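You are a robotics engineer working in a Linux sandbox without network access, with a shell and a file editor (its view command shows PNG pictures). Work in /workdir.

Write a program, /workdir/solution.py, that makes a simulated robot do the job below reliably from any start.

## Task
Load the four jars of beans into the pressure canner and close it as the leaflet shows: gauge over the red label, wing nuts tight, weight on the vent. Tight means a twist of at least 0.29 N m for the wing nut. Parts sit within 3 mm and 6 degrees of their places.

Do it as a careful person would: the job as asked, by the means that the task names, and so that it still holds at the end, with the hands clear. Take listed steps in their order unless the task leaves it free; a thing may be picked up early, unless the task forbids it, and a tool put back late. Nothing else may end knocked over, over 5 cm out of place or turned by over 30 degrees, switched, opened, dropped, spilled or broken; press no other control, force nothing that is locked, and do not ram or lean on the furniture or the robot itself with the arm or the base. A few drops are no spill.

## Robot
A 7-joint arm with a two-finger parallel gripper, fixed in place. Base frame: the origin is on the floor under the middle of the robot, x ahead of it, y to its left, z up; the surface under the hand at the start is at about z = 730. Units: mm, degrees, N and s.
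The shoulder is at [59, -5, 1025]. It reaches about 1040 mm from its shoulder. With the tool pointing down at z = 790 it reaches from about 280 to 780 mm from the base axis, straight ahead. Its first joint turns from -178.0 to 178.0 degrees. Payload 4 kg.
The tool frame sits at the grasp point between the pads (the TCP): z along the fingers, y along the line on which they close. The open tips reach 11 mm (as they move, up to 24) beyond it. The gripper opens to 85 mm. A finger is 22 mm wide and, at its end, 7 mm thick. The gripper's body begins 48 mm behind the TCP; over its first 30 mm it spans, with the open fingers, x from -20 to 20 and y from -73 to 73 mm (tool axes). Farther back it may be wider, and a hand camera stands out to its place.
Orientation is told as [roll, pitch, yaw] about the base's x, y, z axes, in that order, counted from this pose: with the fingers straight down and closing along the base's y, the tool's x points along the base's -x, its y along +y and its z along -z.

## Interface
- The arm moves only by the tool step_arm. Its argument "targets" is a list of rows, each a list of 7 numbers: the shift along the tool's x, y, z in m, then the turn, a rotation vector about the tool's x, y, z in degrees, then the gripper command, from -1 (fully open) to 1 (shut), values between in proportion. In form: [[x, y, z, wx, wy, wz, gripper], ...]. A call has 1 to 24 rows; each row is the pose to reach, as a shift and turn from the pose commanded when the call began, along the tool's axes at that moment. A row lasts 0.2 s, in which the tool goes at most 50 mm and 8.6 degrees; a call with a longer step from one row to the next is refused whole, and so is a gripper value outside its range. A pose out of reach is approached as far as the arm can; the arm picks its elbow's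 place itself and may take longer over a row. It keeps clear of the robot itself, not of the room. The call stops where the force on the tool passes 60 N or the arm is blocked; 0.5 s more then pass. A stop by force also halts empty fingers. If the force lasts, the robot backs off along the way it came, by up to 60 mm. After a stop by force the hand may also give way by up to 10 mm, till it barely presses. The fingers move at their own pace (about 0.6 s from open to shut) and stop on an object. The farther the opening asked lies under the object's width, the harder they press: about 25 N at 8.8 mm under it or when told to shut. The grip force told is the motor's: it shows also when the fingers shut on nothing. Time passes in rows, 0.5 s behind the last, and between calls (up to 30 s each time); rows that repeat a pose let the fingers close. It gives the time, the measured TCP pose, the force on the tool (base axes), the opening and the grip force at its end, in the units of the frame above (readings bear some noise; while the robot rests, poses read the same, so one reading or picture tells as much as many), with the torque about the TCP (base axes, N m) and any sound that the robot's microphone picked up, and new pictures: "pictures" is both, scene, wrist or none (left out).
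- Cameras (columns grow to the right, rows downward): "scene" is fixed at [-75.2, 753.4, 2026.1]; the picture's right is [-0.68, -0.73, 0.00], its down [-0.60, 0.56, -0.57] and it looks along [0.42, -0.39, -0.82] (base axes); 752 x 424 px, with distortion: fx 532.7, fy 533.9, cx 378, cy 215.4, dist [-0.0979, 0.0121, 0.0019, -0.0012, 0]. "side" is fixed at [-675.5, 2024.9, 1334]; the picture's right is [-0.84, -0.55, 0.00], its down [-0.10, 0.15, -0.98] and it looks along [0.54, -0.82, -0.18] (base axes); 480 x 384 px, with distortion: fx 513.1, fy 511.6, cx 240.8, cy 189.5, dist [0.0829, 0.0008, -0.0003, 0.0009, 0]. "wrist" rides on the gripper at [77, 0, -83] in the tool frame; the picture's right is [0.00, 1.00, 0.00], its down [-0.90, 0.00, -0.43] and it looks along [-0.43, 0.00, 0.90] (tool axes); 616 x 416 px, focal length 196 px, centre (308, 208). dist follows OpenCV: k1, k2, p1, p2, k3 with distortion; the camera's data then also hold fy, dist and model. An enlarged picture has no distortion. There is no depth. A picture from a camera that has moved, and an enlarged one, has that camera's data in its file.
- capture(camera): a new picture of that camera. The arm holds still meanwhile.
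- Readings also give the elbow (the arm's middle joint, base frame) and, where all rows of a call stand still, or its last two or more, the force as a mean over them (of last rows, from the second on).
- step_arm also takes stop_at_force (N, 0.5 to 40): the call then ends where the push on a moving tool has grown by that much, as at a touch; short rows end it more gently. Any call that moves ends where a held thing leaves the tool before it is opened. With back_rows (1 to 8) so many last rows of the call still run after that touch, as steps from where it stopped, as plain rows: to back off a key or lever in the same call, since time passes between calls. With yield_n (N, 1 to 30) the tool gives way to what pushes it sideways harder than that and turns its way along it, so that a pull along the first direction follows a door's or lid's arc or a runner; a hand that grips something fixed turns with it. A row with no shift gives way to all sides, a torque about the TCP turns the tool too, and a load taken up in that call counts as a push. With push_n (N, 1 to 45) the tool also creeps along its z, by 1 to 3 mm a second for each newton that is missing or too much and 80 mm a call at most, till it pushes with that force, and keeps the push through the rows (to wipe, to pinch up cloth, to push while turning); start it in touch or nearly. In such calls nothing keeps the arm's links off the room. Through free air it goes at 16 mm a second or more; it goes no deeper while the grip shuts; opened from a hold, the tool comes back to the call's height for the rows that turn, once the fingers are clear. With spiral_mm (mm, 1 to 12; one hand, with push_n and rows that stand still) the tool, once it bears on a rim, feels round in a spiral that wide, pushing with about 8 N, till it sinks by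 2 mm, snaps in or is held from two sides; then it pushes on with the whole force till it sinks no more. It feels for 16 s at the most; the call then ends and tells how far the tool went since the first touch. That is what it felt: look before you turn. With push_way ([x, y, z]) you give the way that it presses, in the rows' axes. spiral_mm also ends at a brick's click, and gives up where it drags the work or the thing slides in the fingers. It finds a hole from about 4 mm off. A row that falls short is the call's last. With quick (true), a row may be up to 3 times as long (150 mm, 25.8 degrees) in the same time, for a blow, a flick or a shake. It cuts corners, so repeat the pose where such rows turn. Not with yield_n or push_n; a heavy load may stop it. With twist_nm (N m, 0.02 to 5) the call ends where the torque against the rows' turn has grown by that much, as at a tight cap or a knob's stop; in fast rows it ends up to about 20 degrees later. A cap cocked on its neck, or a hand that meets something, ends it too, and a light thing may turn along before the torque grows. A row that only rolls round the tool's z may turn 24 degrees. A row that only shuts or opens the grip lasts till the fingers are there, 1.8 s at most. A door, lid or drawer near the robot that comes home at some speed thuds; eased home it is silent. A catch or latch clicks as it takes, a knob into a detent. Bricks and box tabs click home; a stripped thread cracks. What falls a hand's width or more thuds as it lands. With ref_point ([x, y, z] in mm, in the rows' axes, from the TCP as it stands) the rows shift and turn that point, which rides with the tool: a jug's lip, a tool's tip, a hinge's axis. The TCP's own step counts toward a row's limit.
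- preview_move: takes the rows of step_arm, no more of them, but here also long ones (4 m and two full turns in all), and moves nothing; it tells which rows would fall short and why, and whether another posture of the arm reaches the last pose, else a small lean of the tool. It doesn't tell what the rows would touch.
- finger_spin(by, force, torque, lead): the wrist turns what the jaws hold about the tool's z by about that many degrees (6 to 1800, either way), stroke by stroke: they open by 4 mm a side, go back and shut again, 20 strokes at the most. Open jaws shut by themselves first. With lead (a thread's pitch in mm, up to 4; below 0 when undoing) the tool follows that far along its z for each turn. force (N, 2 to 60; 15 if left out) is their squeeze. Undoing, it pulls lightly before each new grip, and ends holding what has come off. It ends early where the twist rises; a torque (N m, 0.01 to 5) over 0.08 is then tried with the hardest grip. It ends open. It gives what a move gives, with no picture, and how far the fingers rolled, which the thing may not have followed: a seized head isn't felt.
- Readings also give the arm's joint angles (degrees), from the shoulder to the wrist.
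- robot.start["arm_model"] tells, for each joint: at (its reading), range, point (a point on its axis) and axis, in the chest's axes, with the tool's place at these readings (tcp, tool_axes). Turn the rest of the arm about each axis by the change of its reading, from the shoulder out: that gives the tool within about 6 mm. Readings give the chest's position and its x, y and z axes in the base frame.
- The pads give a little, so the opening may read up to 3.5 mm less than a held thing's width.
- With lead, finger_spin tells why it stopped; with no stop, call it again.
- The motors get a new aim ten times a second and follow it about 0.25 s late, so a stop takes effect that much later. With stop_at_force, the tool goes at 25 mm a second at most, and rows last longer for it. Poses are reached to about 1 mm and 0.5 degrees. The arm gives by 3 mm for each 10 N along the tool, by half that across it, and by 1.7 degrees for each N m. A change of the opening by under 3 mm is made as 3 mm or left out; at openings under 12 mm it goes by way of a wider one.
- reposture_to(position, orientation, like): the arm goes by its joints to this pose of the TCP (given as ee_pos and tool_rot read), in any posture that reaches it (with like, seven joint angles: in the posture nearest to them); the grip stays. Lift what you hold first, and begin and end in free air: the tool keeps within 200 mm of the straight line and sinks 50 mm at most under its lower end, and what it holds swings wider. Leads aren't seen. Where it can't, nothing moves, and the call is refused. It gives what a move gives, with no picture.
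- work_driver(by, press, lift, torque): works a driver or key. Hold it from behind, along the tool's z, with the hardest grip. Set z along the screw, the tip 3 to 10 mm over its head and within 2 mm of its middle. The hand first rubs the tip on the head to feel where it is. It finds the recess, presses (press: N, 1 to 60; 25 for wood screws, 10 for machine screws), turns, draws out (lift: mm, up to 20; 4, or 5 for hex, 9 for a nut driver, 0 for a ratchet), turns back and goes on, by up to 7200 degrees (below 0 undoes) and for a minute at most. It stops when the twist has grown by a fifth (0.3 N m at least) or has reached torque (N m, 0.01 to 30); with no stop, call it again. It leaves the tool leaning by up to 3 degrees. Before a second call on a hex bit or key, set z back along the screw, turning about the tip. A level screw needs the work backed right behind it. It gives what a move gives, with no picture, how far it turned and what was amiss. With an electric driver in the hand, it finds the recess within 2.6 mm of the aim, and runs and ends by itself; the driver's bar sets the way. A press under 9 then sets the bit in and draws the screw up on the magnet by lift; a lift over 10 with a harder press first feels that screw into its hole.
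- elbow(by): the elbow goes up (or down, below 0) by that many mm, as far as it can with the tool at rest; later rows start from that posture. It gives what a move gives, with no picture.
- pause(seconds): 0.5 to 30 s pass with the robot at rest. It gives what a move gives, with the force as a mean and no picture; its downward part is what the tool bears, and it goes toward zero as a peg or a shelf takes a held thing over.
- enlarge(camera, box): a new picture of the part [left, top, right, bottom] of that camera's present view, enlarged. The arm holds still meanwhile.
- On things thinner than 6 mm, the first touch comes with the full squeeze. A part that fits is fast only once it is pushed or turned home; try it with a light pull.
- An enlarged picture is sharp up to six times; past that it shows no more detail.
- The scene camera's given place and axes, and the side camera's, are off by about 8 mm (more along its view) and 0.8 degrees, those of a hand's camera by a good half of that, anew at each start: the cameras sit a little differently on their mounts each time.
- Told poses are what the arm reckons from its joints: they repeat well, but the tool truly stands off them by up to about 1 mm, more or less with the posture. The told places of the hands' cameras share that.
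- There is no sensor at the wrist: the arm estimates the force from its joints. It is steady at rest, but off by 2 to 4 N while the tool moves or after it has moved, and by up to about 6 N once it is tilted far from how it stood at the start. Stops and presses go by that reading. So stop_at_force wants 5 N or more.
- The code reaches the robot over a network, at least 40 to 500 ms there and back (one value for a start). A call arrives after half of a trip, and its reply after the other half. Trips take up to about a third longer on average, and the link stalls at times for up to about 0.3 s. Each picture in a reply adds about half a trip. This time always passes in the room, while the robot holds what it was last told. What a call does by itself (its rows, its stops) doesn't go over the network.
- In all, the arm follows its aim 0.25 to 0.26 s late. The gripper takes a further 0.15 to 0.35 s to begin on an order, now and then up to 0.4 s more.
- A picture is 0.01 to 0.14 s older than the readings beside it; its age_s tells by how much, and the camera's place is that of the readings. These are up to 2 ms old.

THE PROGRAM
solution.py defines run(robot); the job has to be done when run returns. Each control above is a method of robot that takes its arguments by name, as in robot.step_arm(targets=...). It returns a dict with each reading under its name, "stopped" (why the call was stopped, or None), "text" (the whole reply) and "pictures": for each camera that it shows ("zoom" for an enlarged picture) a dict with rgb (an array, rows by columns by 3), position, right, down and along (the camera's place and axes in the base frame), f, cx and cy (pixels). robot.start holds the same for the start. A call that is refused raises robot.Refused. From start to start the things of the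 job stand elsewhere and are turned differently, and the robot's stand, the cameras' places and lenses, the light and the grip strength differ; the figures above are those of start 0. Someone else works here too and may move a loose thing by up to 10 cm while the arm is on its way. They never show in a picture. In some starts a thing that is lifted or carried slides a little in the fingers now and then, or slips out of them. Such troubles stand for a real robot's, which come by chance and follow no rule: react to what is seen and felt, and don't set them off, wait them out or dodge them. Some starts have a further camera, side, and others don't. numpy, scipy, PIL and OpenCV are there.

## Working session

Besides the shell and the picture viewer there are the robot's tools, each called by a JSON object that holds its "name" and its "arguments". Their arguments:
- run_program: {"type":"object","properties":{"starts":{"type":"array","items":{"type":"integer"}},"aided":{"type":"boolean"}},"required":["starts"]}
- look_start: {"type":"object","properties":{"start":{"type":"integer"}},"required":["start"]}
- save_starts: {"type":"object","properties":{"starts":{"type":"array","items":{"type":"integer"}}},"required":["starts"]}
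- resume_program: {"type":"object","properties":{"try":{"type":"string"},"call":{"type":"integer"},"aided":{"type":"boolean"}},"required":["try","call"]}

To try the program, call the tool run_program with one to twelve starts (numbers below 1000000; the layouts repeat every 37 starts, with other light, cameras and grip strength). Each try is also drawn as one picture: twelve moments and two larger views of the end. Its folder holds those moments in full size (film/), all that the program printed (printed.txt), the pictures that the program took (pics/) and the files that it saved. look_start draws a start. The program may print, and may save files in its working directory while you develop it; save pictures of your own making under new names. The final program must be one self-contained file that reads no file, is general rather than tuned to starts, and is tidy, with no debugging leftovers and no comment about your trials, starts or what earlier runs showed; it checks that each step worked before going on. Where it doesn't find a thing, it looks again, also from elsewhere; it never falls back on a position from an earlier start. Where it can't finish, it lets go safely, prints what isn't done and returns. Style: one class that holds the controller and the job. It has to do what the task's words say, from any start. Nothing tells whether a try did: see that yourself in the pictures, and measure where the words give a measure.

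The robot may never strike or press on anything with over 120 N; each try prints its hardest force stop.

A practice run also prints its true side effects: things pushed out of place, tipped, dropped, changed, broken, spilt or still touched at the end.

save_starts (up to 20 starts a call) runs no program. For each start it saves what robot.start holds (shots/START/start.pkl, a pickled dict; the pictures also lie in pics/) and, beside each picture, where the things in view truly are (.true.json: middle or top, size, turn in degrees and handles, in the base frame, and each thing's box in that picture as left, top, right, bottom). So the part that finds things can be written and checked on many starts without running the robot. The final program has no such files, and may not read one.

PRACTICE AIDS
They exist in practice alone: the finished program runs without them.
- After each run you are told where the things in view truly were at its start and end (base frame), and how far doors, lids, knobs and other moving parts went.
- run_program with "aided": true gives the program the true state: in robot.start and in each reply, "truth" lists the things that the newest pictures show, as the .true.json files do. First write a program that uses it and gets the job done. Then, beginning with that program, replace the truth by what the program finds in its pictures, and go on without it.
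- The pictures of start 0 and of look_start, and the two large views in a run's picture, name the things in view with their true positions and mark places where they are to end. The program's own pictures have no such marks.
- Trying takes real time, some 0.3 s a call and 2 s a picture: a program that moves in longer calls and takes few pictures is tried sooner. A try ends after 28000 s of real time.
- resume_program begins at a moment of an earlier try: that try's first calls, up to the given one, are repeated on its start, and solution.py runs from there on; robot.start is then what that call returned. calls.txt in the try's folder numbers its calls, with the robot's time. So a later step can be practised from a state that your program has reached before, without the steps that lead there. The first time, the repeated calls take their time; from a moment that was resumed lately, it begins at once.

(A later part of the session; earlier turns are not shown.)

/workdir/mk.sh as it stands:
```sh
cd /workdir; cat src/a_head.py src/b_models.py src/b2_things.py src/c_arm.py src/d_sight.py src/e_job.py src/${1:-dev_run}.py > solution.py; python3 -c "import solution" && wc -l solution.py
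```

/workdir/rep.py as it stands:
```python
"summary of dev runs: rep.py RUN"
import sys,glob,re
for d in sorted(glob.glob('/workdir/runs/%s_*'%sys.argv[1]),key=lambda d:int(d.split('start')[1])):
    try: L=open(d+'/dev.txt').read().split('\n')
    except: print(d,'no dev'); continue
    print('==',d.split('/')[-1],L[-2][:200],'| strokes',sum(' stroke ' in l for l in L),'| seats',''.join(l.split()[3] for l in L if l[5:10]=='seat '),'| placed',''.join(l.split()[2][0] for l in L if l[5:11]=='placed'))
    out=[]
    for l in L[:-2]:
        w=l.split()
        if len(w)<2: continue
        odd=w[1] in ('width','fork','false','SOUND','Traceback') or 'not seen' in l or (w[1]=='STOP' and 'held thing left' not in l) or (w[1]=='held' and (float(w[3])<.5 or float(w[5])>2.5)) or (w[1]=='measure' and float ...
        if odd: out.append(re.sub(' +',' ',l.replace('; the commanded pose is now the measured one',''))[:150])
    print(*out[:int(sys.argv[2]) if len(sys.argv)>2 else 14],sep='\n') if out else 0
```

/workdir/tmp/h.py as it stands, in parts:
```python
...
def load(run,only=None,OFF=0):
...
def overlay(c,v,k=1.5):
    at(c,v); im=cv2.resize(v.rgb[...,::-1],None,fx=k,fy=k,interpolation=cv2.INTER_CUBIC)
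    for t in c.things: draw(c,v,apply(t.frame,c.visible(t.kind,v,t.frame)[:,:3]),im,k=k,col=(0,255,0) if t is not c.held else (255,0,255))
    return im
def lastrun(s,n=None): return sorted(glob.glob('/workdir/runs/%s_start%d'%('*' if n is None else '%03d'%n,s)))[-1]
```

```bash
cd /workdir; for s in 8 3 5; do echo "== $s"; grep -v "lying .* 80" runs/041_start$s/dev.txt | grep -v "measure nut" | cut -c1-200; done
```

```text
== 8
  22 posture [30.0, 39.9, -40.6, 45.6, 29.0, 98.4, 123.9]
  43 === knock nut
  72   lying nut 15 [75.8 74.4 70.3] true[ 0.3 -1.1 -0.7] tilt 90/90
  72 FOUND nut [717.7  67.4 741.7] -108.6225856820724 [  2.2 -90.    0. ] true[ 0.3 -1.1 -0.7] tilt 90/90
  72 TURN nut 54.2 18.5 False [708.7  67.2 756.2] -88.62258568207238 [-0. -0.  0.] [629.2 121.3 756.2] 30.000000000000018 [ 0. -0.  0.]
  88 held nut 0.79 slide 0.97 [-0.1 -0.4 -0.7] [-1.8 -7.4  0.3] true[ 0.2 -1.1  0.2] tilt 89/88
  95 held nut 0.75 slide 0.49 [-1.3  0.1 -1.3] [ 0.8 -0.9  0.2] true[1.  0.8 1.4] tilt 91/91
  98 down [0.1 0.8 0.1] [-0.2  0.  -0. ] true[-1.1  0.1 29.5] tilt 91/90
 100 TURN nut 21.3 47.0 True [639.2 104.1 754.6] -59.99999999999999 [39.  22.5 -0. ] [636.4 108.9 758.6] 120.00000000000001 [39.  22.5 -0. ]
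 108 LOST nut
 118   lying nut 15 [69.6 66.5 65.2] true[ 0.9 -1.1 -0.7] tilt 90/90
 118 FOUND nut [617.6 123.2 741.7] 52.830011598192385 [75.6 48.8 -0. ] true[ 0.9 -1.1 -0.7] tilt 90/90
 118 TURN nut 21.3 47.0 True [633.3  98.9 754.6] -57.16998840180762 [37.8 24.4 -0. ] [636.4 108.9 758.6] 120.00000000000001 [39.  22.5 -0. ]
 133 held nut 0.75 slide 1.04 [-2.5 -0.1 -4.4] [-0.4 -5.3 -0.6] true[-1.  -0.6  0.9] tilt 90/85
 140 held nut 0.76 slide 0.32 [-0.6  0.3 -0.8] [-0.5  0.3 -0.2] true[ 0.2 -1.1  0.5] tilt 9/0
 143 down [0.2 0.4 1.7] [-0.  -0.1 -0. ] true[ 1.8 -0.6 29.5] tilt 9/0
 146 RESULT nut 3 [0, 0, 0]
 146 === knock nut
 146 posture [-21.8, 69.2, -39.9, 55.2, 0.1, 78.5, 122.3]
 173 posture [52.4, 67.3, -45.7, 51.2, 16.0, 83.6, 110.9]
 179   lying nut 15 [76.6 75.2 70.8] true[-0.   0.4 -0.7] tilt 90/90
 179 FOUND nut [153.4 575.6 741.7] 84.29571256020442 [-22.2  87.2   0. ] true[-0.   0.4 -0.7] tilt 90/90
 179 TURN nut 32.8 47.0 True [179.8 582.4 755.2] -165.70428743979556 [-9.9 38.8  0. ] [550.3 141.4 757. ] -40.000000000000036 [32.1 38.3 -0. ]
 196 held nut 0.67 slide 1.21 [-1.9 -0.5 -4.2] [ 1.2 -0.8 -0.4] true[-0.3 -1.2  3.4] tilt 90/91
 204 held nut 0.76 slide 1.05 [2.6 0.1 4.7] [-0.7  1.3 -0.7] true[-1.5  0.8 -0.3] tilt 1/2
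 207 down [-0.2  0.3 -0.2] [ 0.1 -0.1 -0.1] true[ 0.7 -2.8 31.5] tilt 1/0
 210 RESULT nut 1 [0, 0, 0]
 210 === knock nut
 241   lying nut 15 [73.8 73.8 69.9] true[0.3 0.1 1.5] tilt 143/144
 241 FOUND nut [529.8 192.  750.2] 43.919187819007924 [103.4  99.5  -0. ] true[0.3 0.1 1.5] tilt 143/144
 241 TURN nut 61.3 47.0 False [546.8 174.4 755.2] -46.08081218099208 [28.8 27.7 -0. ] [540.  150.  764.4] -20.000000000000004 [ -4.6 -12.7   0. ]
 255 held nut 0.81 slide 0.5 [ 1.2 -0.3  2.4] [-0.  -1.6  0.4] true[ 0.7 -1.3  1.4] tilt 143/142
 259 held nut 0.82 slide 0.1 [0.2 0.  0.2] [-0.6 -0.1  0.5] true[-0.1 -0.4  2. ] tilt 92/90
 262 down [ 0.6 -2.2  0.5] [ 0.2  0.2 -0.1] true[-1.1 -1.9 34.5] tilt 92/90
 264 TURN nut 26.9 47.0 True [552.8 145.3 755.8] -19.999999999999986 [10.3 28.2 -0. ] [323.  462.2 753.9] -60.00000000000002 [-52. -30.   0.]
 276   STOP 483.7 stopped in row 2: the held thing left the tool; the commanded pose is now the measured one
 276 width 34.7
 277 MISSED nut [-0.2 -0.3  2.7]
 278 TURN nut 27.1 47.0 True [554.8 147.8 755.8] -30.455754486230674 [15.2 25.9 -0. ] [323.  462.2 753.9] -60.00000000000002 [-52. -30.   0.]
 283 LOST nut
 292   lying nut 15 [77.6 76.7 73.6] true[-0.1 -0.4 -0.7] tilt 90/90
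 292 FOUND nut [529.3 163.6 741.7] 59.563889469988524 [16.3 88.5 -0. ] true[-0.1 -0.4 -0.7] tilt 90/90
 292 TURN nut 26.7 47.0 True [553.1 159.2 755.8] -10.43611053001148 [ 5.4 29.5 -0. ] [323.  462.2 753.9] -60.000000000000036 [-52. -30.   0.]
 307 held nut 0.63 slide 0.43 [-0.5  0.2 -0.8] [ 2.7 -0.6 -2. ] true[-1.5  0.1 -0.1] tilt 90/89
 313 held nut 0.73 slide 0.09 [-0.3 -0.  -0.5] [ 0.1  0.2 -0.3] true[ 0.7 -0.3 -0.5] tilt 4/3
 316 down [ 0.3  2.3 11.2] [ 2.9 -2.   0.2] true[ 1.5 -1.6 19.1] tilt 4/4
 319 RESULT nut 4 [0, 0, 0]
 319 === knock nut
 357   lying nut 15 [71.5 71.3 68.7] true[-0.1 -0.4  1.5] tilt 143/144
 357 FOUND nut [646.9 138.6 750.2] 162.2523496590827 [-136.7   43.7    0. ] true[-0.1 -0.4  1.5] tilt 143/144
 357 TURN nut 106.1 47.0 False [651.3 152.3 755.4] 72.25234965908271 [-14.3   4.6   0. ] [568.9 126.  756.4] -80.00000000000003 [-37.9  -6.7   0. ]
 375 held nut 0.86 slide 0.55 [ 0.1 -0.1 -0.6] [ 0.   1.9 -0.9] true[-0.3  0.9  2.6] tilt 144/145
 381 held nut 0.82 slide 0.83 [3.6 0.2 4.4] [ 0.4 -2.7  0.4] true[-0.2  0.4 -3. ] tilt 89/87
 384 down [-0.5  3.1  0.7] [-0.   0.1 -0.1] true[-0.9  1.2 29.1] tilt 89/90
 386 posture [51.6, 57.7, 36.1, 79.6, 6.2, 61.4, -110.5]
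 388 TURN nut 34.5 47.0 True [572.1 108.1 755.8] -80.00000000000003 [24.6  4.3 -0. ] [577.1 107.8 752.3] 120.00000000000001 [56.3 32.5 -0. ]
 402 held nut 0.52 slide 0.46 [-1.1 -0.1 -1.5] [-0.4 -0.5 -1.3] true[-0.2 -0.5  0.6] tilt 90/90
 409 held nut 0.56 slide 0.44 [0.1 0.1 0.1] [1.1 0.  1.1] true[-0.8 -0.5  0.6] tilt 2/1
 412 down [0.1 0.4 0.2] [ 0.2 -0.1  0.3] true[-1.1 -0.7 31. ] tilt 2/0
 415 RESULT nut 2 [0, 0, 0]
 415 === knock nut
 415 posture [-20.8, 84.8, -40.3, 38.3, -10.3, 102.7, 115.0]
DONE
== 3
  19 posture [25.3, 32.2, -42.2, 59.4, 24.9, 93.0, 121.5]
  65 === knock nut
  86 posture [41.7, 57.7, -46.8, 78.3, 12.9, 64.8, 101.5]
  93   lying nut 15 [64.2 63.9 62.6] true[ 0.7 -1.   1.2] tilt 143/144
  93 FOUND nut [156.2 504.2 750.4] 88.52458589756769 [  3.7 143.5  -0. ] true[ 0.7 -1.   1.2] tilt 143/144
  93 TURN nut 80.2 47.0 False [180.7 503.6 755.5] -1.475414102432313 [ 1. 40. -0.] [510.   30.  764.7] 59.99999999999999 [11.7 -6.8  0. ]
 106 width 18.0
 107 MISSED nut [-2.2  1.9  7.1]
 108 TURN nut 79.3 47.0 False [179.9 503.2 755.5] -1.3578448384012707 [ 0.9 40.  -0. ] [510.   30.  764.7] 59.99999999999999 [11.7 -6.8  0. ]
 112 LOST nut
 120   lying nut 15 [74.  73.1 71.2] true[ 0.7 -1.8 -1. ] tilt 90/90
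 120 FOUND nut [132.7 496.7 742. ] 125.02114556410754 [-23.3  86.9   0. ] true[ 0.7 -1.8 -1. ] tilt 90/90
 120 TURN nut 54.7 47.0 True [159.1 503.8 755.5] -164.9788544358925 [-10.4  38.6   0. ] [522.6  25.4 757.3] -20.0 [17.1 47.  -0. ]
 128 TURN nut 57.6 47.0 False [149.9 500.4 753.5] 14.043036037584063 [ 0. -0.  0.] [515.5  30.  753.5] -4.603576055783786e-16 [-0.  0.  0.]
 146 held nut 0.7 slide 0.3 [-0.8 -0.2 -1. ] [-1.1 -0.4  0. ] true[ 1.6 -0.5 -0.2] tilt 90/90
 151 held nut 0.73 slide 0.41 [-1.3 -0.3 -1.8] [-1.4 -0.6  0.3] true[ 2.7 -0.7  1.1] tilt 90/90
 154 down [-0.1 -1.3 -0.4] [ 0.1 -0.  -0.2] true[ 1.9 -2.3 31.3] tilt 90/90
 156 TURN nut 45.2 47.0 True [526.8  30.  755.5] -8.561185030672254e-16 [ 0. 40. -0.] [546.7 138.3 757.3] 120.00000000000001 [43.3 25.  -0. ]
 170 held nut 0.68 slide 0.41 [0.2 0.2 0.1] [-1.3  0.8 -0.6] true[ 1.4 -1.2 -1. ] tilt 90/91
 171   STOP 336.6 stopped in row 6: the held thing left the tool; the commanded pose is now the measured one
 171   SOUND 336.6 heard: thud
 171 RESULT nut the nut slipped out of the fingers
DONE
== 5
  22 posture [41.6, 47.9, -37.6, 28.0, 32.2, 105.8, 128.8]
  48 === knock nut
  80   lying nut 15 [76.  74.5 70.2] true[-1.2 -0.8 -0.8] tilt 90/90
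  80 FOUND nut [421.1 243.7 741.8] 28.73757243673743 [59.4 67.7 -0. ] true[-1.2 -0.8 -0.8] tilt 90/90
  80 TURN nut 29.7 47.0 True [441.6 225.7 755.2] -41.262427563262555 [26.4 30.1 -0. ] [632.3 133.2 757.1] -100.00000000000001 [-49.2   8.7   0. ]
  94 held nut 0.69 slide 0.73 [-0.7  0.2 -1.1] [ 3.8  0.1 -2.5] true[-1.  -2.   0.3] tilt 90/90
 100 held nut 0.71 slide 0.21 [ 0.4 -0.1  0.6] [ 0.8 -0.4 -0.8] true[-1.  -1.7  0.5] tilt 2/0
 103 down [-0.1  0.2  0.3] [-0.  -0.1 -0.1] true[-1.  -2.3 30. ] tilt 2/0
 106 RESULT nut 1 [0, 0, 0]
 106 === knock nut
 106 posture [37.6, 81.4, 38.6, 25.7, 3.3, 106.3, -121.4]
 120 MISSED nut [-0.5  0.1 -0.4]
 121 === knock nut
 127 === knock nut
 165   lying nut 15 [73.9 71.6 69.1] true[-0.1  0.1 -0.8] tilt 90/90
 165 FOUND nut [718.2 111.1 741.8] -110.46929961416437 [-58.4 -68.5   0. ] true[-0.1  0.1 -0.8] tilt 90/90
 165 TURN nut 44.8 47.0 True [701.1 125.8 755.9] 139.53070038583562 [-16.2 -19.    0. ] [550.8 170.9 752.4] 139.99999999999997 [41.8 49.8 -0. ]
 182 held nut 0.68 slide 0.28 [-0.8 -0.  -1. ] [-1.7 -0.8  0.9] true[-0.6 -0.5 -0.6] tilt 90/90
 188 held nut 0.74 slide 0.28 [-0.6  0.  -0.9] [-2.  -0.4  1.4] true[-0.3  0.6  0.7] tilt 6/4
 191 down [-0.5  0.4  1.2] [ 2.9  3.1 -0. ] true[ 0.2  2.1 29.1] tilt 6/4
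 194 RESULT nut 1 [0, 0, 0]
 194 === knock nut
 194 posture [-12.2, 83.8, -39.3, 38.5, -7.3, 106.1, 133.9]
 226   lying nut 15 [76.4 74.8 70.3] true[-0.6 -1.2 -0.8] tilt 90/90
 226 FOUND nut [623.2  87.2 741.8] 157.9796130956595 [-89.9   3.2   0. ] true[-0.6 -1.2 -0.8] tilt 90/90
 226 TURN nut 20.9 47.0 True [624.2 116.1 754.6] -92.02038690434054 [-45.    1.6   0. ] [552.1 175.6 758.6] -20.000000000000014 [15.4 42.3 -0. ]
 241 held nut 0.8 slide 0.45 [-1.2 -0.2 -2.1] [-0.1  1.5  0.1] true[-1.6 -1.8  2.3] tilt 90/88
 248 held nut 0.73 slide 0.56 [-0.1 -0.1 -0.1] [-0.2 -2.8 -1.8] true[ 0.5 -2.2 -0.1] tilt 2/3
 251 down [-0.5  0.3 -0.3] [0.3 0.2 0. ] true[-0.5 -2.2 30.5] tilt 2/0
 254 RESULT nut 1 [0, 0, 0]
DONE
```

```bash
cd /workdir; cp -r src /tmp/src_bak5; sh mk.sh
```

```text
1626 solution.py
```

{"name": "run_program", "arguments": {"starts": [10,16,37,44,38,39], "aided": true}}

```text
start 10: the program ran to its end; ended at 1791 s after 773 calls; force stops 0; side effects: none; picture: runs/042_start10/film.png
truly, at the start (base frame, mm): canner pot middle [576.0, 459.0, 813.0], turned -47.0 degrees; jar rack middle [401.0, 673.0, 792.0], turned -42.0 degrees; bean jar middle [149.0, 630.0, 782.0], turned -171.0 degrees; bean jar middle [211.0, 550.0, 782.0], turned -47.0 degrees; bean jar middle [286.0, 472.0, 782.0], turned 13.0 degrees; bean jar middle [407.0, 358.0, 782.0], turned 144.0 degrees; canner lid middle [805.0, 246.0, 768.0], turned -57.0 degrees; vent weight middle [734.0, 39.0, 750.0], turned -119.0 degrees; wing nut middle [515.0, 214.0, 742.0], turned 13.0 degrees; wing nut middle [477.0, 310.0, 742.0], turned 141.0 degrees; wing nut middle [607.0, 162.0, 742.0], turned -119.0 degrees
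truly, at the end (base frame, mm): canner pot middle [577.0, 459.0, 813.0], turned -47.0 degrees; jar rack middle [564.0, 448.0, 798.0], turned -48.0 degrees; bean jar middle [565.0, 508.0, 796.0], turned -159.0 degrees; bean jar middle [624.0, 446.0, 796.0], turned -120.0 degrees; bean jar middle [562.0, 389.0, 796.0], turned 46.0 degrees; bean jar middle [505.0, 450.0, 796.0], turned 94.0 degrees; canner lid middle [577.0, 460.0, 906.0], turned -47.0 degrees; vent weight middle [610.0, 490.0, 923.0], turned -82.0 degrees; wing nut middle [436.0, 487.0, 895.0], turned 30.0 degrees; wing nut middle [593.0, 317.0, 895.0], turned 39.0 degrees; wing nut middle [661.0, 537.0, 895.0], turned -17.0 degrees; leaflet middle [604.0, 806.0, 863.0], turned -47.0 degrees
DONE 1791.1

start 16: the program ran to its end; ended at 1560 s after 751 calls; force stops 0; side effects: none; picture: runs/042_start16/film.png
truly, at the start (base frame, mm): canner pot middle [436.0, 465.0, 813.0], turned -38.0 degrees; jar rack middle [234.0, 695.0, 792.0], turned -56.0 degrees; bean jar middle [-5.0, 666.0, 782.0], turned 28.0 degrees; bean jar middle [64.0, 598.0, 782.0], turned -55.0 degrees; bean jar middle [141.0, 506.0, 782.0], turned -15.0 degrees; bean jar middle [241.0, 368.0, 782.0], turned -53.0 degrees; canner lid middle [698.0, 230.0, 768.0], turned -111.0 degrees; vent weight middle [585.0, -18.0, 750.0], turned -6.0 degrees; wing nut middle [544.0, 95.0, 742.0], turned 126.0 degrees; wing nut middle [466.0, 126.0, 742.0], turned 88.0 degrees; wing nut middle [317.0, 290.0, 742.0], turned 93.0 degrees
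truly, at the end (base frame, mm): canner pot middle [436.0, 465.0, 813.0], turned -38.0 degrees; jar rack middle [426.0, 451.0, 798.0], turned -38.0 degrees; bean jar middle [366.0, 444.0, 796.0], turned -110.0 degrees; bean jar middle [433.0, 391.0, 796.0], turned -40.0 degrees; bean jar middle [486.0, 458.0, 796.0], turned -89.0 degrees; bean jar middle [419.0, 511.0, 796.0], turned -40.0 degrees; canner lid middle [437.0, 465.0, 906.0], turned -38.0 degrees; vent weight middle [464.0, 500.0, 923.0], turned 46.0 degrees; wing nut middle [475.0, 327.0, 895.0], turned -76.0 degrees; wing nut middle [507.0, 555.0, 895.0], turned 34.0 degrees; wing nut middle [294.0, 469.0, 895.0], turned 11.0 degrees; leaflet middle [468.0, 834.0, 863.0], turned -49.0 degrees
DONE 1559.9

start 37: the program ran to its end; ended at 2326 s after 1105 calls; force stops 0; side effects: none; picture: runs/042_start37/film.png
truly, at the start (base frame, mm): canner pot middle [577.0, 65.0, 813.0], turned -90.0 degrees; jar rack middle [585.0, 339.0, 792.0], turned -86.0 degrees; bean jar middle [437.0, 503.0, 782.0], turned 96.0 degrees; bean jar middle [399.0, 99.0, 782.0], turned -88.0 degrees; bean jar middle [387.0, 329.0, 782.0], turned 128.0 degrees; bean jar middle [388.0, 215.0, 782.0], turned 66.0 degrees; canner lid middle [616.0, -239.0, 768.0], turned -101.0 degrees; vent weight middle [375.0, -274.0, 750.0], turned -52.0 degrees; wing nut middle [414.0, -49.0, 742.0], turned 86.0 degrees; wing nut middle [353.0, -100.0, 742.0], turned -166.0 degrees; wing nut middle [421.0, -160.0, 742.0], turned 42.0 degrees
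truly, at the end (base frame, mm): canner pot middle [576.0, 64.0, 813.0], turned -91.0 degrees; jar rack middle [560.0, 65.0, 798.0], turned -91.0 degrees; bean jar middle [602.0, 107.0, 796.0], turned 82.0 degrees; bean jar middle [517.0, 23.0, 796.0], turned -47.0 degrees; bean jar middle [602.0, 22.0, 796.0], turned 54.0 degrees; bean jar middle [518.0, 108.0, 796.0], turned -9.0 degrees; canner lid middle [577.0, 64.0, 906.0], turned -90.0 degrees; vent weight middle [622.0, 64.0, 923.0], turned -37.0 degrees; wing nut middle [491.0, -50.0, 895.0], turned 175.0 degrees; wing nut middle [691.0, 63.0, 895.0], turned 160.0 degrees; wing nut middle [493.0, 180.0, 895.0], turned -5.0 degrees
DONE 2326.2

start 44: the program ran to its end; ended at 2586 s after 1144 calls; force stops 0; side effects: none; picture: runs/042_start44/film.png
truly, at the start (base frame, mm): canner pot middle [478.0, 542.0, 813.0], turned 130.0 degrees; jar rack middle [270.0, 794.0, 792.0], turned -156.0 degrees; bean jar middle [61.0, 696.0, 782.0], turned -173.0 degrees; bean jar middle [131.0, 621.0, 782.0], turned -46.0 degrees; bean jar middle [201.0, 527.0, 782.0], turned 105.0 degrees; bean jar middle [278.0, 456.0, 782.0], turned -56.0 degrees; canner lid middle [726.0, 335.0, 768.0], turned -42.0 degrees; vent weight middle [590.0, 166.0, 750.0], turned 150.0 degrees; wing nut middle [454.0, 302.0, 742.0], turned -63.0 degrees; wing nut middle [392.0, 353.0, 742.0], turned 75.0 degrees; wing nut middle [528.0, 249.0, 742.0], turned -86.0 degrees
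truly, at the end (base frame, mm): canner pot middle [478.0, 543.0, 813.0], turned 130.0 degrees; jar rack middle [492.0, 554.0, 798.0], turned -140.0 degrees; bean jar middle [497.0, 614.0, 796.0], turned -176.0 degrees; bean jar middle [433.0, 560.0, 796.0], turned -136.0 degrees; bean jar middle [551.0, 548.0, 796.0], turned 22.0 degrees; bean jar middle [487.0, 495.0, 796.0], turned -35.0 degrees; canner lid middle [479.0, 543.0, 906.0], turned 131.0 degrees; vent weight middle [590.0, 166.0, 750.0], turned 150.0 degrees; wing nut middle [476.0, 690.0, 741.0], turned -12.0 degrees; wing nut middle [390.0, 469.0, 895.0], turned 41.0 degrees; wing nut middle [617.0, 509.0, 895.0], turned -158.0 degrees
FAILED 1144 Not done: wing nuts tight; weight on the vent. Cause: not found: nut 2584.8

start 38: the program ran to its end; ended at 1533 s after 715 calls; force stops 0; side effects: none; picture: runs/042_start38/film.png
truly, at the start (base frame, mm): canner pot middle [505.0, 535.0, 813.0], turned -45.0 degrees; jar rack middle [297.0, 764.0, 792.0], turned -66.0 degrees; bean jar middle [145.0, 615.0, 782.0], turned 44.0 degrees; bean jar middle [240.0, 536.0, 782.0], turned -84.0 degrees; bean jar middle [413.0, 357.0, 782.0], turned 55.0 degrees; bean jar middle [327.0, 428.0, 782.0], turned -140.0 degrees; canner lid middle [738.0, 349.0, 768.0], turned -46.0 degrees; vent weight middle [660.0, 126.0, 750.0], turned -31.0 degrees; wing nut middle [478.0, 263.0, 742.0], turned -59.0 degrees; wing nut middle [560.0, 283.0, 742.0], turned -6.0 degrees; wing nut middle [613.0, 227.0, 742.0], turned 0.0 degrees
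truly, at the end (base frame, mm): canner pot middle [505.0, 535.0, 813.0], turned -45.0 degrees; jar rack middle [492.0, 523.0, 798.0], turned -44.0 degrees; bean jar middle [492.0, 583.0, 796.0], turned 46.0 degrees; bean jar middle [432.0, 522.0, 796.0], turned -143.0 degrees; bean jar middle [552.0, 524.0, 796.0], turned 9.0 degrees; bean jar middle [494.0, 464.0, 796.0], turned -112.0 degrees; canner lid middle [504.0, 536.0, 906.0], turned -45.0 degrees; vent weight middle [536.0, 568.0, 923.0], turned 6.0 degrees; wing nut middle [586.0, 617.0, 895.0], turned 11.0 degrees; wing nut middle [528.0, 394.0, 895.0], turned 30.0 degrees; wing nut middle [364.0, 556.0, 895.0], turned 37.0 degrees; leaflet middle [485.0, 947.0, 863.0], turned -40.0 degrees
DONE 1532.8

start 39: the program ran to its end; ended at 2293 s after 900 calls; force stops 0; side effects: none; picture: runs/042_start39/film.png
truly, at the start (base frame, mm): canner pot middle [558.0, 357.0, 813.0], turned -48.0 degrees; jar rack middle [368.0, 591.0, 792.0], turned -30.0 degrees; bean jar middle [100.0, 538.0, 782.0], turned -3.0 degrees; bean jar middle [425.0, 217.0, 782.0], turned -94.0 degrees; bean jar middle [245.0, 369.0, 782.0], turned -31.0 degrees; bean jar middle [306.0, 307.0, 782.0], turned -40.0 degrees; canner lid middle [867.0, 202.0, 768.0], turned 149.0 degrees; vent weight middle [746.0, -4.0, 750.0], turned 123.0 degrees; wing nut middle [629.0, 117.0, 742.0], turned -26.0 degrees; wing nut middle [653.0, -17.0, 742.0], turned 131.0 degrees; wing nut middle [602.0, 21.0, 742.0], turned 50.0 degrees
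truly, at the end (base frame, mm): canner pot middle [558.0, 357.0, 813.0], turned -48.0 degrees; jar rack middle [544.0, 345.0, 798.0], turned -48.0 degrees; bean jar middle [547.0, 404.0, 796.0], turned 13.0 degrees; bean jar middle [603.0, 342.0, 796.0], turned -127.0 degrees; bean jar middle [542.0, 284.0, 796.0], turned -9.0 degrees; bean jar middle [484.0, 348.0, 796.0], turned -97.0 degrees; canner lid middle [557.0, 357.0, 906.0], turned -47.0 degrees; vent weight middle [590.0, 387.0, 923.0], turned -178.0 degrees; wing nut middle [643.0, 434.0, 895.0], turned 26.0 degrees; wing nut middle [418.0, 386.0, 895.0], turned -167.0 degrees; wing nut middle [572.0, 215.0, 895.0], turned 10.0 degrees
DONE 2293.0
```

```bash
cd /workdir; python3 rep.py 042 40
```

```text
== 042_start10 DONE | strokes 39 | seats 000000010010 | placed rjjjjlnnnw
 203 MISHAP the jar slipped out of the fingers [408.7 357.9 984.8] stopped in row 4: the held thing left the tool
 255 DRAW [-53. -28.1 0. ] 767.5372581159118
 256 DRAWN 709.8694818951799 [2.2, 1.6, -0.5] None
 448 false stop [ 0.2 0.5 0.1 0.3 0.1 -0.1] [1.4, -1.1, -0.6]
== 042_start16 DONE | strokes 38 | seats 00000000100 | placed rjjjjlnnnw
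 127 held jar 0.7 slide 10.68 [ -2.8 -0.2 -19.6] [-0.7 1.2 -0. ] true[0.5 1.5 1. ] tilt 1/1
 162 held jar 0.82 slide 4.44 [ 0.5 -0.7 -5.3] [ 1.8 1.9 -0. ] true[0.8 2.2 1.1] tilt 2/2
 270 SOUND 428.9 heard: thud
 270 MISHAP the nut slipped out of the fingers [ 539.5 120.7 1016.4] stopped in row 4: the held thing left the tool
 429 MISHAP the nut slipped out of the fingers [318.1 290.1 792.9] stopped in row 10: the held thing left the tool
== 042_start37 DONE | strokes 39 | seats 00000000010 | placed rjjjjlnnnw
 201 measure jar 0.37 [-1.2 -0.3 0. ] [ 0. 0. -0.] true[3.2 0.7 0. ] tilt 0/0
 201 MISSED jar [-0.8 0.1 0. ]
 209 measure jar 0.37 [-0.8 -0.2 0. ] [0. 0. 0.] true[2.8 0.3 0. ] tilt 0/0
 209 MISSED jar [ 0.3 -0.3 0. ]
 217 measure jar 0.34 [-1.1 0.3 0. ] [0. 0. 0.] true[2.9 0.1 0. ] tilt 0/0
 217 MISSED jar [-0.2 -0.6 -0. ]
 225 measure jar 0.36 [-0.9 0.1 0. ] [ 0. 0. -0.] true[2.8 0.3 0. ] tilt 0/0
 225 MISSED jar [-0.5 -0.4 0.1]
 233 measure jar 0.39 [-0.9 0. 0. ] [ 0. 0. -0.] true[2.7 0.3 0. ] tilt 0/0
 233 MISSED jar [0.1 0.3 0.5]
 241 measure jar 0.33 [-0.7 -0.2 0. ] [ 0. 0. -0.] true[2.4 0.4 0. ] tilt 0/0
 241 MISSED jar [ 0.1 -0.7 -0.6]
 249 measure jar 0.37 [-0.9 -0.1 0. ] [ 0. 0. -0.] true[2.8 0.4 0. ] tilt 0/0
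 249 MISSED jar [ 0.1 -0.6 -0.6]
 259 measure jar 0.43 [-1.2 0. 0. ] [ 0. 0. -0.] true[3.2 0.4 0. ] tilt 0/0
 259 MISSED jar [ 0.4 0.1 -0.2]
 269 measure jar 0.39 [-0.8 0.2 0. ] [ 0. 0. -0.] true[2.6 0.3 0. ] tilt 0/0
 269 MISSED jar [-0.1 0.3 -0.5]
 277 measure jar 0.37 [-1.4 0.5 0. ] [0. 0. 0.] true[3.3 0.1 0. ] tilt 0/0
 277 MISSED jar [ 0.2 -0.3 0.4]
 287 measure jar 0.5 [-1.5 0. 0. ] [ 0. 0. -0.] true[3.3 0.7 0. ] tilt 0/0
 287 MISSED jar [ 0.1 0.2 -0. ]
 297 measure jar 0.36 [-1.2 0. 0. ] [ 0. 0. -0.] true[3.2 0.3 0. ] tilt 0/0
 297 MISSED jar [-0.6 -0.6 -0.2]
 305 measure jar 0.34 [-0.5 0.1 0. ] [ 0. 0. -0.] true[2.5 0.4 0. ] tilt 0/0
 305 MISSED jar [ 0.3 -0.2 -0.7]
 313 measure jar 0.39 [-0.7 0.5 0. ] [ 0. 0. -0.] true[2.7 0.1 0. ] tilt 0/0
 313 MISSED jar [ 0.5 0.2 -0.6]
 314 MISHAP the jar could not be taken [398.3 98.2 889.9] None
 323 measure jar 0.47 [-1.2 -0. 0. ] [ 0. 0. -0.] true[3. 0.5 0. ] tilt 0/0
 323 MISSED jar [-0.2 0.5 -0.7]
 333 measure jar 0.3 [-0.9 0.4 0. ] [ 0. 0. -0.] true[2.8 0.2 0. ] tilt 0/0
 333 MISSED jar [ 0.2 0.6 -0.7]
 341 measure jar 0.37 [-0.7 0.4 0. ] [0. 0. 0.] true[2.9 0.1 0. ] tilt 0/0
 341 MISSED jar [-0.4 -0. 0.2]
 349 measure jar 0.41 [-0.9 -0.2 0. ] [ 0. 0. -0.] true[2.8 0.5 0. ] tilt 0/0
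 349 MISSED jar [-0.1 0.1 0.5]
 359 measure jar 0.54 [-1.6 -0.1 0. ] [ 0. 0. -0.] true[3.4 0.7 0. ] tilt 0/0
 361 measure jar 0.49 [-1.3 0.1 0. ] [ 0. 0. -0.] true[3.1 0.5 0. ] tilt 0/0
 409 held lid 0.79 slide 9.63 [ -0.2 -0.3 -13.3] [ 0.3 -0.3 -0.2] true[ 2.6 -0.5 0.2] tilt 0/1
== 042_start38 DONE | strokes 39 | seats 00000001000 | placed rjjjjlnnnw
 216 DRAW [-30. 1.6 0. ] 745.2606562073051
 217 DRAWN 719.7143064672288 [4.9, -0.7, -0.6] None
== 042_start39 DONE | strokes 39 | seats 01234567891011120000000000 | placed rjjjjlnnnw
 63 held rack 0.15 slide 1.1 [ 1.1 -0.3 -3.3] [ 0.2 1. -0.4] true[ 0.9 0.1 -2.9] tilt 1/0
 67 held rack 0.16 slide 1.55 [1.7 0. 1.3] [ 0.3 0. -0.3] true[ 0.8 0.4 -3.1] tilt 0/0
 72 held rack 0.26 slide 13.18 [ 0.6 -0.2 -0.8] [ 0.2 -6.3 -3.8] true[ 1.1 1.2 -3.1] tilt 0/0
 77 held rack 0.16 slide 1.45 [-2. 0.6 -1.8] [-0.1 -0.5 -1. ] true[ 1. 0.3 -3. ] tilt 0/0
 82 held rack 0.18 slide 1.04 [-0.4 0. -3. ] [ 0. 0.1 -0.1] true[ 0.8 1.2 -3.1] tilt 0/0
 87 held rack 0.15 slide 1.09 [ 0.4 -0.6 2. ] [ 0.3 -0.4 -0.6] true[ 0.6 0.6 -2.4] tilt 0/0
 92 held rack 0.19 slide 1.07 [ 0. 0.1 -2.9] [ 0.1 0.3 -0.3] true[ 0.5 0.7 -3.1] tilt 0/0
 97 held rack 0.16 slide 1.44 [-2. 0.5 -0.9] [-0.4 -0.6 -0.9] true[ 1.2 0.3 -3.3] tilt 1/0
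 102 held rack 0.2 slide 1.39 [-0.1 0.4 -3. ] [-0.2 0.4 -0.8] true[ 1.2 0.5 -3.1] tilt 0/0
 107 held rack 0.18 slide 1.5 [1.5 0. 1.3] [ 0.1 -0.2 -0.2] true[ 0.4 0.7 -2.9] tilt 0/0
 112 held rack 0.19 slide 1.68 [-0.6 0.1 -2.9] [-0. 0.1 -1.2] true[ 0.9 0.6 -3.2] tilt 0/0
 122 held rack 0.17 slide 0.97 [-0.7 -0.3 -2.9] [ 0.1 0.1 -0.2] true[ 1.1 0.1 -2.9] tilt 0/0
 126 held rack 0.16 slide 1.1 [-1. -0.6 2. ] [ 0.5 -1.2 0.2] true[ 0.2 -0.1 -2.8] tilt 0/0
 131 held rack 0.21 slide 1.08 [-1.8 0.2 -2.6] [-0. -0.3 -0.1] true[ 0.4 0.5 -3. ] tilt 0/0
 136 held rack 0.15 slide 0.65 [-1.3 0.6 0.1] [-0.1 -0.8 -0.3] true[ 0.9 0.1 -5.4] tilt 0/0
 141 held rack 0.2 slide 1.01 [ 2.6 -0.2 -2.4] [-0. 1.9 -0.2] true[ 0.4 0.5 -5.8] tilt 0/0
 146 held rack 0.18 slide 1.2 [1.9 0.3 0.8] [-0.1 0.3 -0.5] true[ 0.7 0.4 -6. ] tilt 0/0
 151 held rack 0.22 slide 1.99 [-1.6 0.2 -5.5] [-0.1 -0.3 -0.3] true[ 0.8 -0. -5.8] tilt 0/0
 156 held rack 0.18 slide 1.35 [ 3.2 0.3 -4.1] [-0.2 2.1 0.3] true[ 1.2 0.8 -6.1] tilt 0/0
 161 held rack 0.22 slide 1.94 [-1.5 -0.1 -5.5] [ 0. -0.3 -0.2] true[ 1.3 0.8 -5.6] tilt 0/0
 166 held rack 0.19 slide 1.39 [-1.8 -0.6 -2.5] [ 0.5 -0.3 -0.8] true[ 0.2 -0.1 -6. ] tilt 0/0
 171 held rack 0.21 slide 5.02 [ -1.1 -0.3 -12.9] [ 0.2 -0.1 1.4] true[ 1. 0.2 -12.9] tilt 0/0
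 181 held rack 0.17 slide 6.29 [ 0.3 -0. -13.1] [ 0. -0.7 -0.5] true[ 0.4 -0.1 -16.5] tilt 0/0
 185 held rack 0.21 slide 6.12 [ -0.6 0.1 -16.3] [-0. 0.2 1.3] true[ 0.9 -0.3 -16.2] tilt 0/0
 190 held rack 0.21 slide 6.34 [ -1.5 -0.1 -16.3] [-0.1 -0.4 1.5] true[ 0.6 -0.1 -16.2] tilt 0/0
 195 held rack 0.24 slide 5.0 [ 2.9 -0.1 -6.4] [-0.5 0. -1.4] true[ 1.1 0.1 -16. ] tilt 0/0
 200 held rack 0.23 slide 3.29 [-0.5 0.6 -9.8] [-0.4 0.5 0.1] true[ 0.2 0.8 -16.2] tilt 0/0
 205 held rack 0.17 slide 1.16 [0.4 0.2 0.6] [ 0.3 -0.3 -0.4] true[ 0.4 0.9 -15.8] tilt 0/0
 210 held rack 0.19 slide 1.44 [ 2.2 -0.3 -1.6] [0.6 0.9 0.5] true[ 0.9 0.5 -16.2] tilt 0/0
 213 MISHAP the rack would not go onto its seat [543.8 344.4 999.9] None
 214 held rack 0.19 slide 4.97 [ 2.6 0.5 -7.1] [-0.1 -0. -1.4] true[ 1.1 -0.3 -15.9] tilt 0/0
 218 held rack 0.21 slide 6.25 [ -0.1 0.2 -16.1] [-0.3 0.2 1.3] true[ 0.4 0.1 -16. ] tilt 0/0
 307 held jar 0.81 slide 4.29 [ 1.7 0.4 -4.9] [-2. 1.7 0. ] true[1.5 0.1 0.3] tilt 3/3
 397 DRAW [-125.6 -33.4 0. ] 840.17296962474
 398 DRAWN 711.0613420566723 [3.2, 0.8, -0.8] None
 434 held lid 0.75 slide 5.63 [-1.8 0.9 -6.9] [-0.8 -1.2 0.1] true[1.7 1.3 1.9] tilt 1/1
 612 held nut 0.67 slide 2.75 [-0.3 0. 0.2] [ -0.6 1. -10.2] true[0.8 0.3 1. ] tilt 0/1
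== 042_start44 FAILED 1144 Not done: wing nuts tight; weight on the vent. Cause: not found: nut | strokes 26 | seats 00000000120 | placed rrjjjjlnn
 86 held rack 0.86 slide 7.52 [ -6.5 -0. -21.3] [0.1 0.6 0.2] true[-0.2 -1.5 0.4] tilt 0/1
 168 held jar 0.77 slide 5.94 [ -1.3 0.3 -10.6] [-0. 3.8 0. ] true[ 1.1 -0.7 0.9] tilt 3/4
 607 SOUND 1414.5 heard: thud
 609 measure nut 0.45 [2.8 1.8 0. ] [0. 0. 0.5] true[ 8.4 1.3 -161.4] tilt 90/0
 609 MISHAP the nut was not seen on its seat [460.7 681.1 978.7] None
 652 LOST nut
 813 MISHAP not found: nut [ 582.2 -365.1 1095.3] None
 972 MISHAP not found: nut [ 583.8 -364.5 1095.7] None
1144 MISHAP not found: nut [ 581.3 -364.9 1095.3] None
```

```bash
cd /workdir; awk '$1>=560 && $1<=700' runs/042_start44/dev.txt | cut -c1-200; echo; sed -n 1,14p runs/042_start39/dev.txt | cut -c1-200; echo; awk '$1>=185 && $1<=212' runs/042_start37/dev.txt | cut -c1-200
```

```text
 560 stroke 0 0.74 [0.2 0.1 0. ] [ 0.   0.  -0.9] 15.6 11.6 true[-0.8 -0.7  1. ] tilt 0/0
 568 stroke 0 0.72 [-0.   0.1 -0.1] [ 0.   0.  -2.8] 14.9 11.1 true[-0.8 -0.8  0.7] tilt 0/0
 574 tight [0.5 0.6 0.8] 0.06 [0.0, 1.5, -0.8]
 575   STOP 1349.8 stopped in row 5: the held thing left the tool; the commanded pose is now the measured one
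 577 plan nut 13.2 0 [  0. -20.   0.] [454.  303.3 729.4] [45.7, 61.9, 18.5, 24.5, -17.3, 83.1, -41.0]
 588   measure nut 0.71 [ 0.2 -0.5  0. ] [0.  0.  0.4] true[ 0.9 -0.4  0.6] tilt 0/0
 590   measure nut 0.69 [ 0.1 -0.6  0. ] [0. 0. 0.] true[ 1.1 -0.4  0.6] tilt 0/0
 592 held nut 0.69 slide 0.11 [0.4 0.  0.4] [ 0.2 -0.1 -0.4] true[ 0.9 -1.4  0.9] tilt 0/0
 598 held nut 0.66 slide 0.97 [-2.9  0.3 -2.2] [ 2.8  6.  -1.8] true[1.7 1.1 3.3] tilt 0/7
 599 ear [-0.9 -0.1  0. ]
 601 post 0.59 [0.5 0.3 0. ]
 603 held nut 0.65 slide 0.49 [-1.4 -0.2 -1.2] [-0.8  1.9  0.5] true[1.6 1.3 5.1] tilt 7/2
 606 held nut 0.65 slide 0.41 [-0.8 -0.  -0.8] [ 0.4  2.9 -0.3] true[1.6 1.6 6.8] tilt 8/3
 606 seat nut 0 [-0.6  0.3  0.8] [ 0.7  2.6 -0.1] [1.6, 0.2, 4.7]
 607   SOUND 1414.5 heard: thud
 609   measure nut 0.45 [2.8 1.8 0. ] [0.  0.  0.5] true[   8.4    1.3 -161.4] tilt 90/0
 609 MISHAP the nut was not seen on its seat [460.7 681.1 978.7] None
 620   lying nut 80 [10.7 10.5  9.3] true[65.8 51.6 -0.4] tilt 90/90
 628   lying nut 80 [8.7 8.  7.8] true[ -42.2 -116.2    0.8] tilt 90/144
 633   lying nut 80 [20.1 18.4 16.4] true[-105.3  -60.5   -0.4] tilt 90/90
 641   lying nut 80 [ 0. -0.  0.] true[228.7 -52.8  -0.4] tilt 90/90
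 644 plan nut 484.0 90 [40. -0.  0.] [640.1 548.  729.4] [45.7, 30.9, 10.5, 59.0, -6.8, 70.3, 4.3]
 652 LOST nut
 662   lying nut 80 [26.7 20.1 18.3] true[-25.1 -27.  153.6] tilt 0/90
 673   lying nut 80 [17.4 14.  13.8] true[-104.9  -60.8   -0.4] tilt 90/90
 677   lying nut 80 [-0.  0.  0.] true[-83.8  41.1 153.6] tilt 0/90
 691   lying nut 80 [-0. -0. -0.] true[-84.7 182.8 153.6] tilt 0/90
 700   lying nut 80 [0.1 0.  0. ] true[ 48.  300.2 154.8] tilt 0/143

  20 posture [24.8, 38.0, -36.1, 47.4, 25.6, 97.0, 125.1]
  42 plan rack 0.1 45 [0. 0. 0.] [366.3 589.7 729.7] [54.6, 9.3, -18.3, 91.5, 4.7, 59.5, -3.9]
  52   measure rack 0.8 [-0.1 -0.   0. ] [0. 0. 0.] true[0.5 1.1 0.3] tilt 0/0
  54   measure rack 0.81 [ 0.3 -0.4  0. ] [0. 0. 0.] true[0.9 1.4 0.3] tilt 0/0
  56 held rack 0.8 slide 0.27 [0.1 0.2 0.3] [0.  0.1 0. ] true[1.2 0.7 0.3] tilt 0/0
  60 canner [ 0.4 -0.6  0. ] 0.1
  63 held rack 0.15 slide 1.1 [ 1.1 -0.3 -3.3] [ 0.2  1.  -0.4] true[ 0.9  0.1 -2.9] tilt 1/0
  67 held rack 0.16 slide 1.55 [1.7 0.  1.3] [ 0.3  0.  -0.3] true[ 0.8  0.4 -3.1] tilt 0/0
  72 held rack 0.26 slide 13.18 [ 0.6 -0.2 -0.8] [ 0.2 -6.3 -3.8] true[ 1.1  1.2 -3.1] tilt 0/0
  72 seat rack 0 [0.5 1.2 3.5] [ 0.1 -0.2  0. ] [0.4, -0.5, -2.4]
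  77 held rack 0.16 slide 1.45 [-2.   0.6 -1.8] [-0.1 -0.5 -1. ] true[ 1.   0.3 -3. ] tilt 0/0
  82 held rack 0.18 slide 1.04 [-0.4  0.  -3. ] [ 0.   0.1 -0.1] true[ 0.8  1.2 -3.1] tilt 0/0
  82 seat rack 1 [ 0.3 -0.1  3.7] [ 0.  -0.2 -0.1] [0.3, -0.2, -1.6]
  87 held rack 0.15 slide 1.09 [ 0.4 -0.6  2. ] [ 0.3 -0.4 -0.6] true[ 0.6  0.6 -2.4] tilt 0/0

 189 held jar 0.82 slide 0.17 [-0.1  0.   0. ] [-0.4  0.  -0. ] true[ 1.8  0.4 -0.4] tilt 0/0
 189 seat jar 0 [-0.1  0.   0.7] [-0.1  0.1 -0. ] [0.4, -1.7, 4.5]
 192   measure jar 0.84 [-0.5 -0.1  0. ] [0. 0. 0.] true[ 1.1 -0.2  0. ] tilt 0/0
 192 placed jar [-0.5 -0.1  0. ] [0. 0. 0.]
 192 plan jar 3.0 -15 [ 2.1  7.7 -0. ] [396.2  99.6 730. ] [12.0, 33.7, 6.1, 89.5, -11.8, 63.1, -46.2]
 201   measure jar 0.37 [-1.2 -0.3  0. ] [ 0.  0. -0.] true[3.2 0.7 0. ] tilt 0/0
 201 MISSED jar [-0.8  0.1  0. ]
 202 plan jar 2.9 -15 [ 2.1  7.7 -0. ] [397.   98.7 730. ] [12.4, 22.7, -1.2, 110.3, -3.4, 54.4, -21.5]
 209   measure jar 0.37 [-0.8 -0.2  0. ] [0. 0. 0.] true[2.8 0.3 0. ] tilt 0/0
 209 MISSED jar [ 0.3 -0.3  0. ]
 210 plan jar 3.0 -15 [ 2.1  7.7 -0. ] [397.   98.9 730. ] [12.3, 22.7, -0.9, 110.4, -3.7, 54.0, -22.3]
```

```bash
cd /workdir/tmp; cat ../mont.py; cat > t20.py <<'E'
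from h import *
ims=[]
c,V,T=load(lastrun(37,42),lambda l:190<=l['call']<=202)
for v in V[-3:]: print(v.log['call'],v.tag); ims.append(overlay(c,v,1.2))
c,V,T=load(lastrun(39,42),lambda l:50<=l['call']<=64)
for v in V[-5:]: print(v.log['call'],v.tag)
for v in (V[-4],V[-3],V[-1]): ims.append(overlay(c,v,1.2))
cv2.imwrite('o.png',np.vstack([np.hstack([cv2.resize(i,(739,499)) for i in ims[k:k+2]]) for k in (0,2,4)]))
E
python3 t20.py
```

```text
import sys, cv2, numpy as np
def mont(files, out, cols=2, h=None):
    ims=[cv2.imread(f) if isinstance(f,str) else f for f in files]
    if h: ims=[cv2.resize(i,(int(i.shape[1]*h/i.shape[0]),h),interpolation=cv2.INTER_AREA if h<i.shape[0] else cv2.INTER_CUBIC) for i in ims]
    H=max(i.shape[0] for i in ims); W=max(i.shape[1] for i in ims)
    rows=(len(ims)+cols-1)//cols
    M=np.zeros((rows*H,cols*W,3),np.uint8)
    for k,i in enumerate(ims):
        M[k//cols*H:k//cols*H+i.shape[0],k%cols*W:k%cols*W+i.shape[1]]=i
    cv2.imwrite(out,M)
if __name__=='__main__':
    mont(sys.argv[4:],sys.argv[1],int(sys.argv[2]),int(sys.argv[3]))
197 scan grip fetch bring load_jars
198 close_up confirm grip fetch bring
201 close_up measure grip fetch bring
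54 close_up measure grip fetch bring
56 close_up watch_held seat_held place bring
59 find_canner seat_held place bring load_rack
60 close_up confirm find_canner seat_held place
63 close_up watch_held seat_held place bring
```

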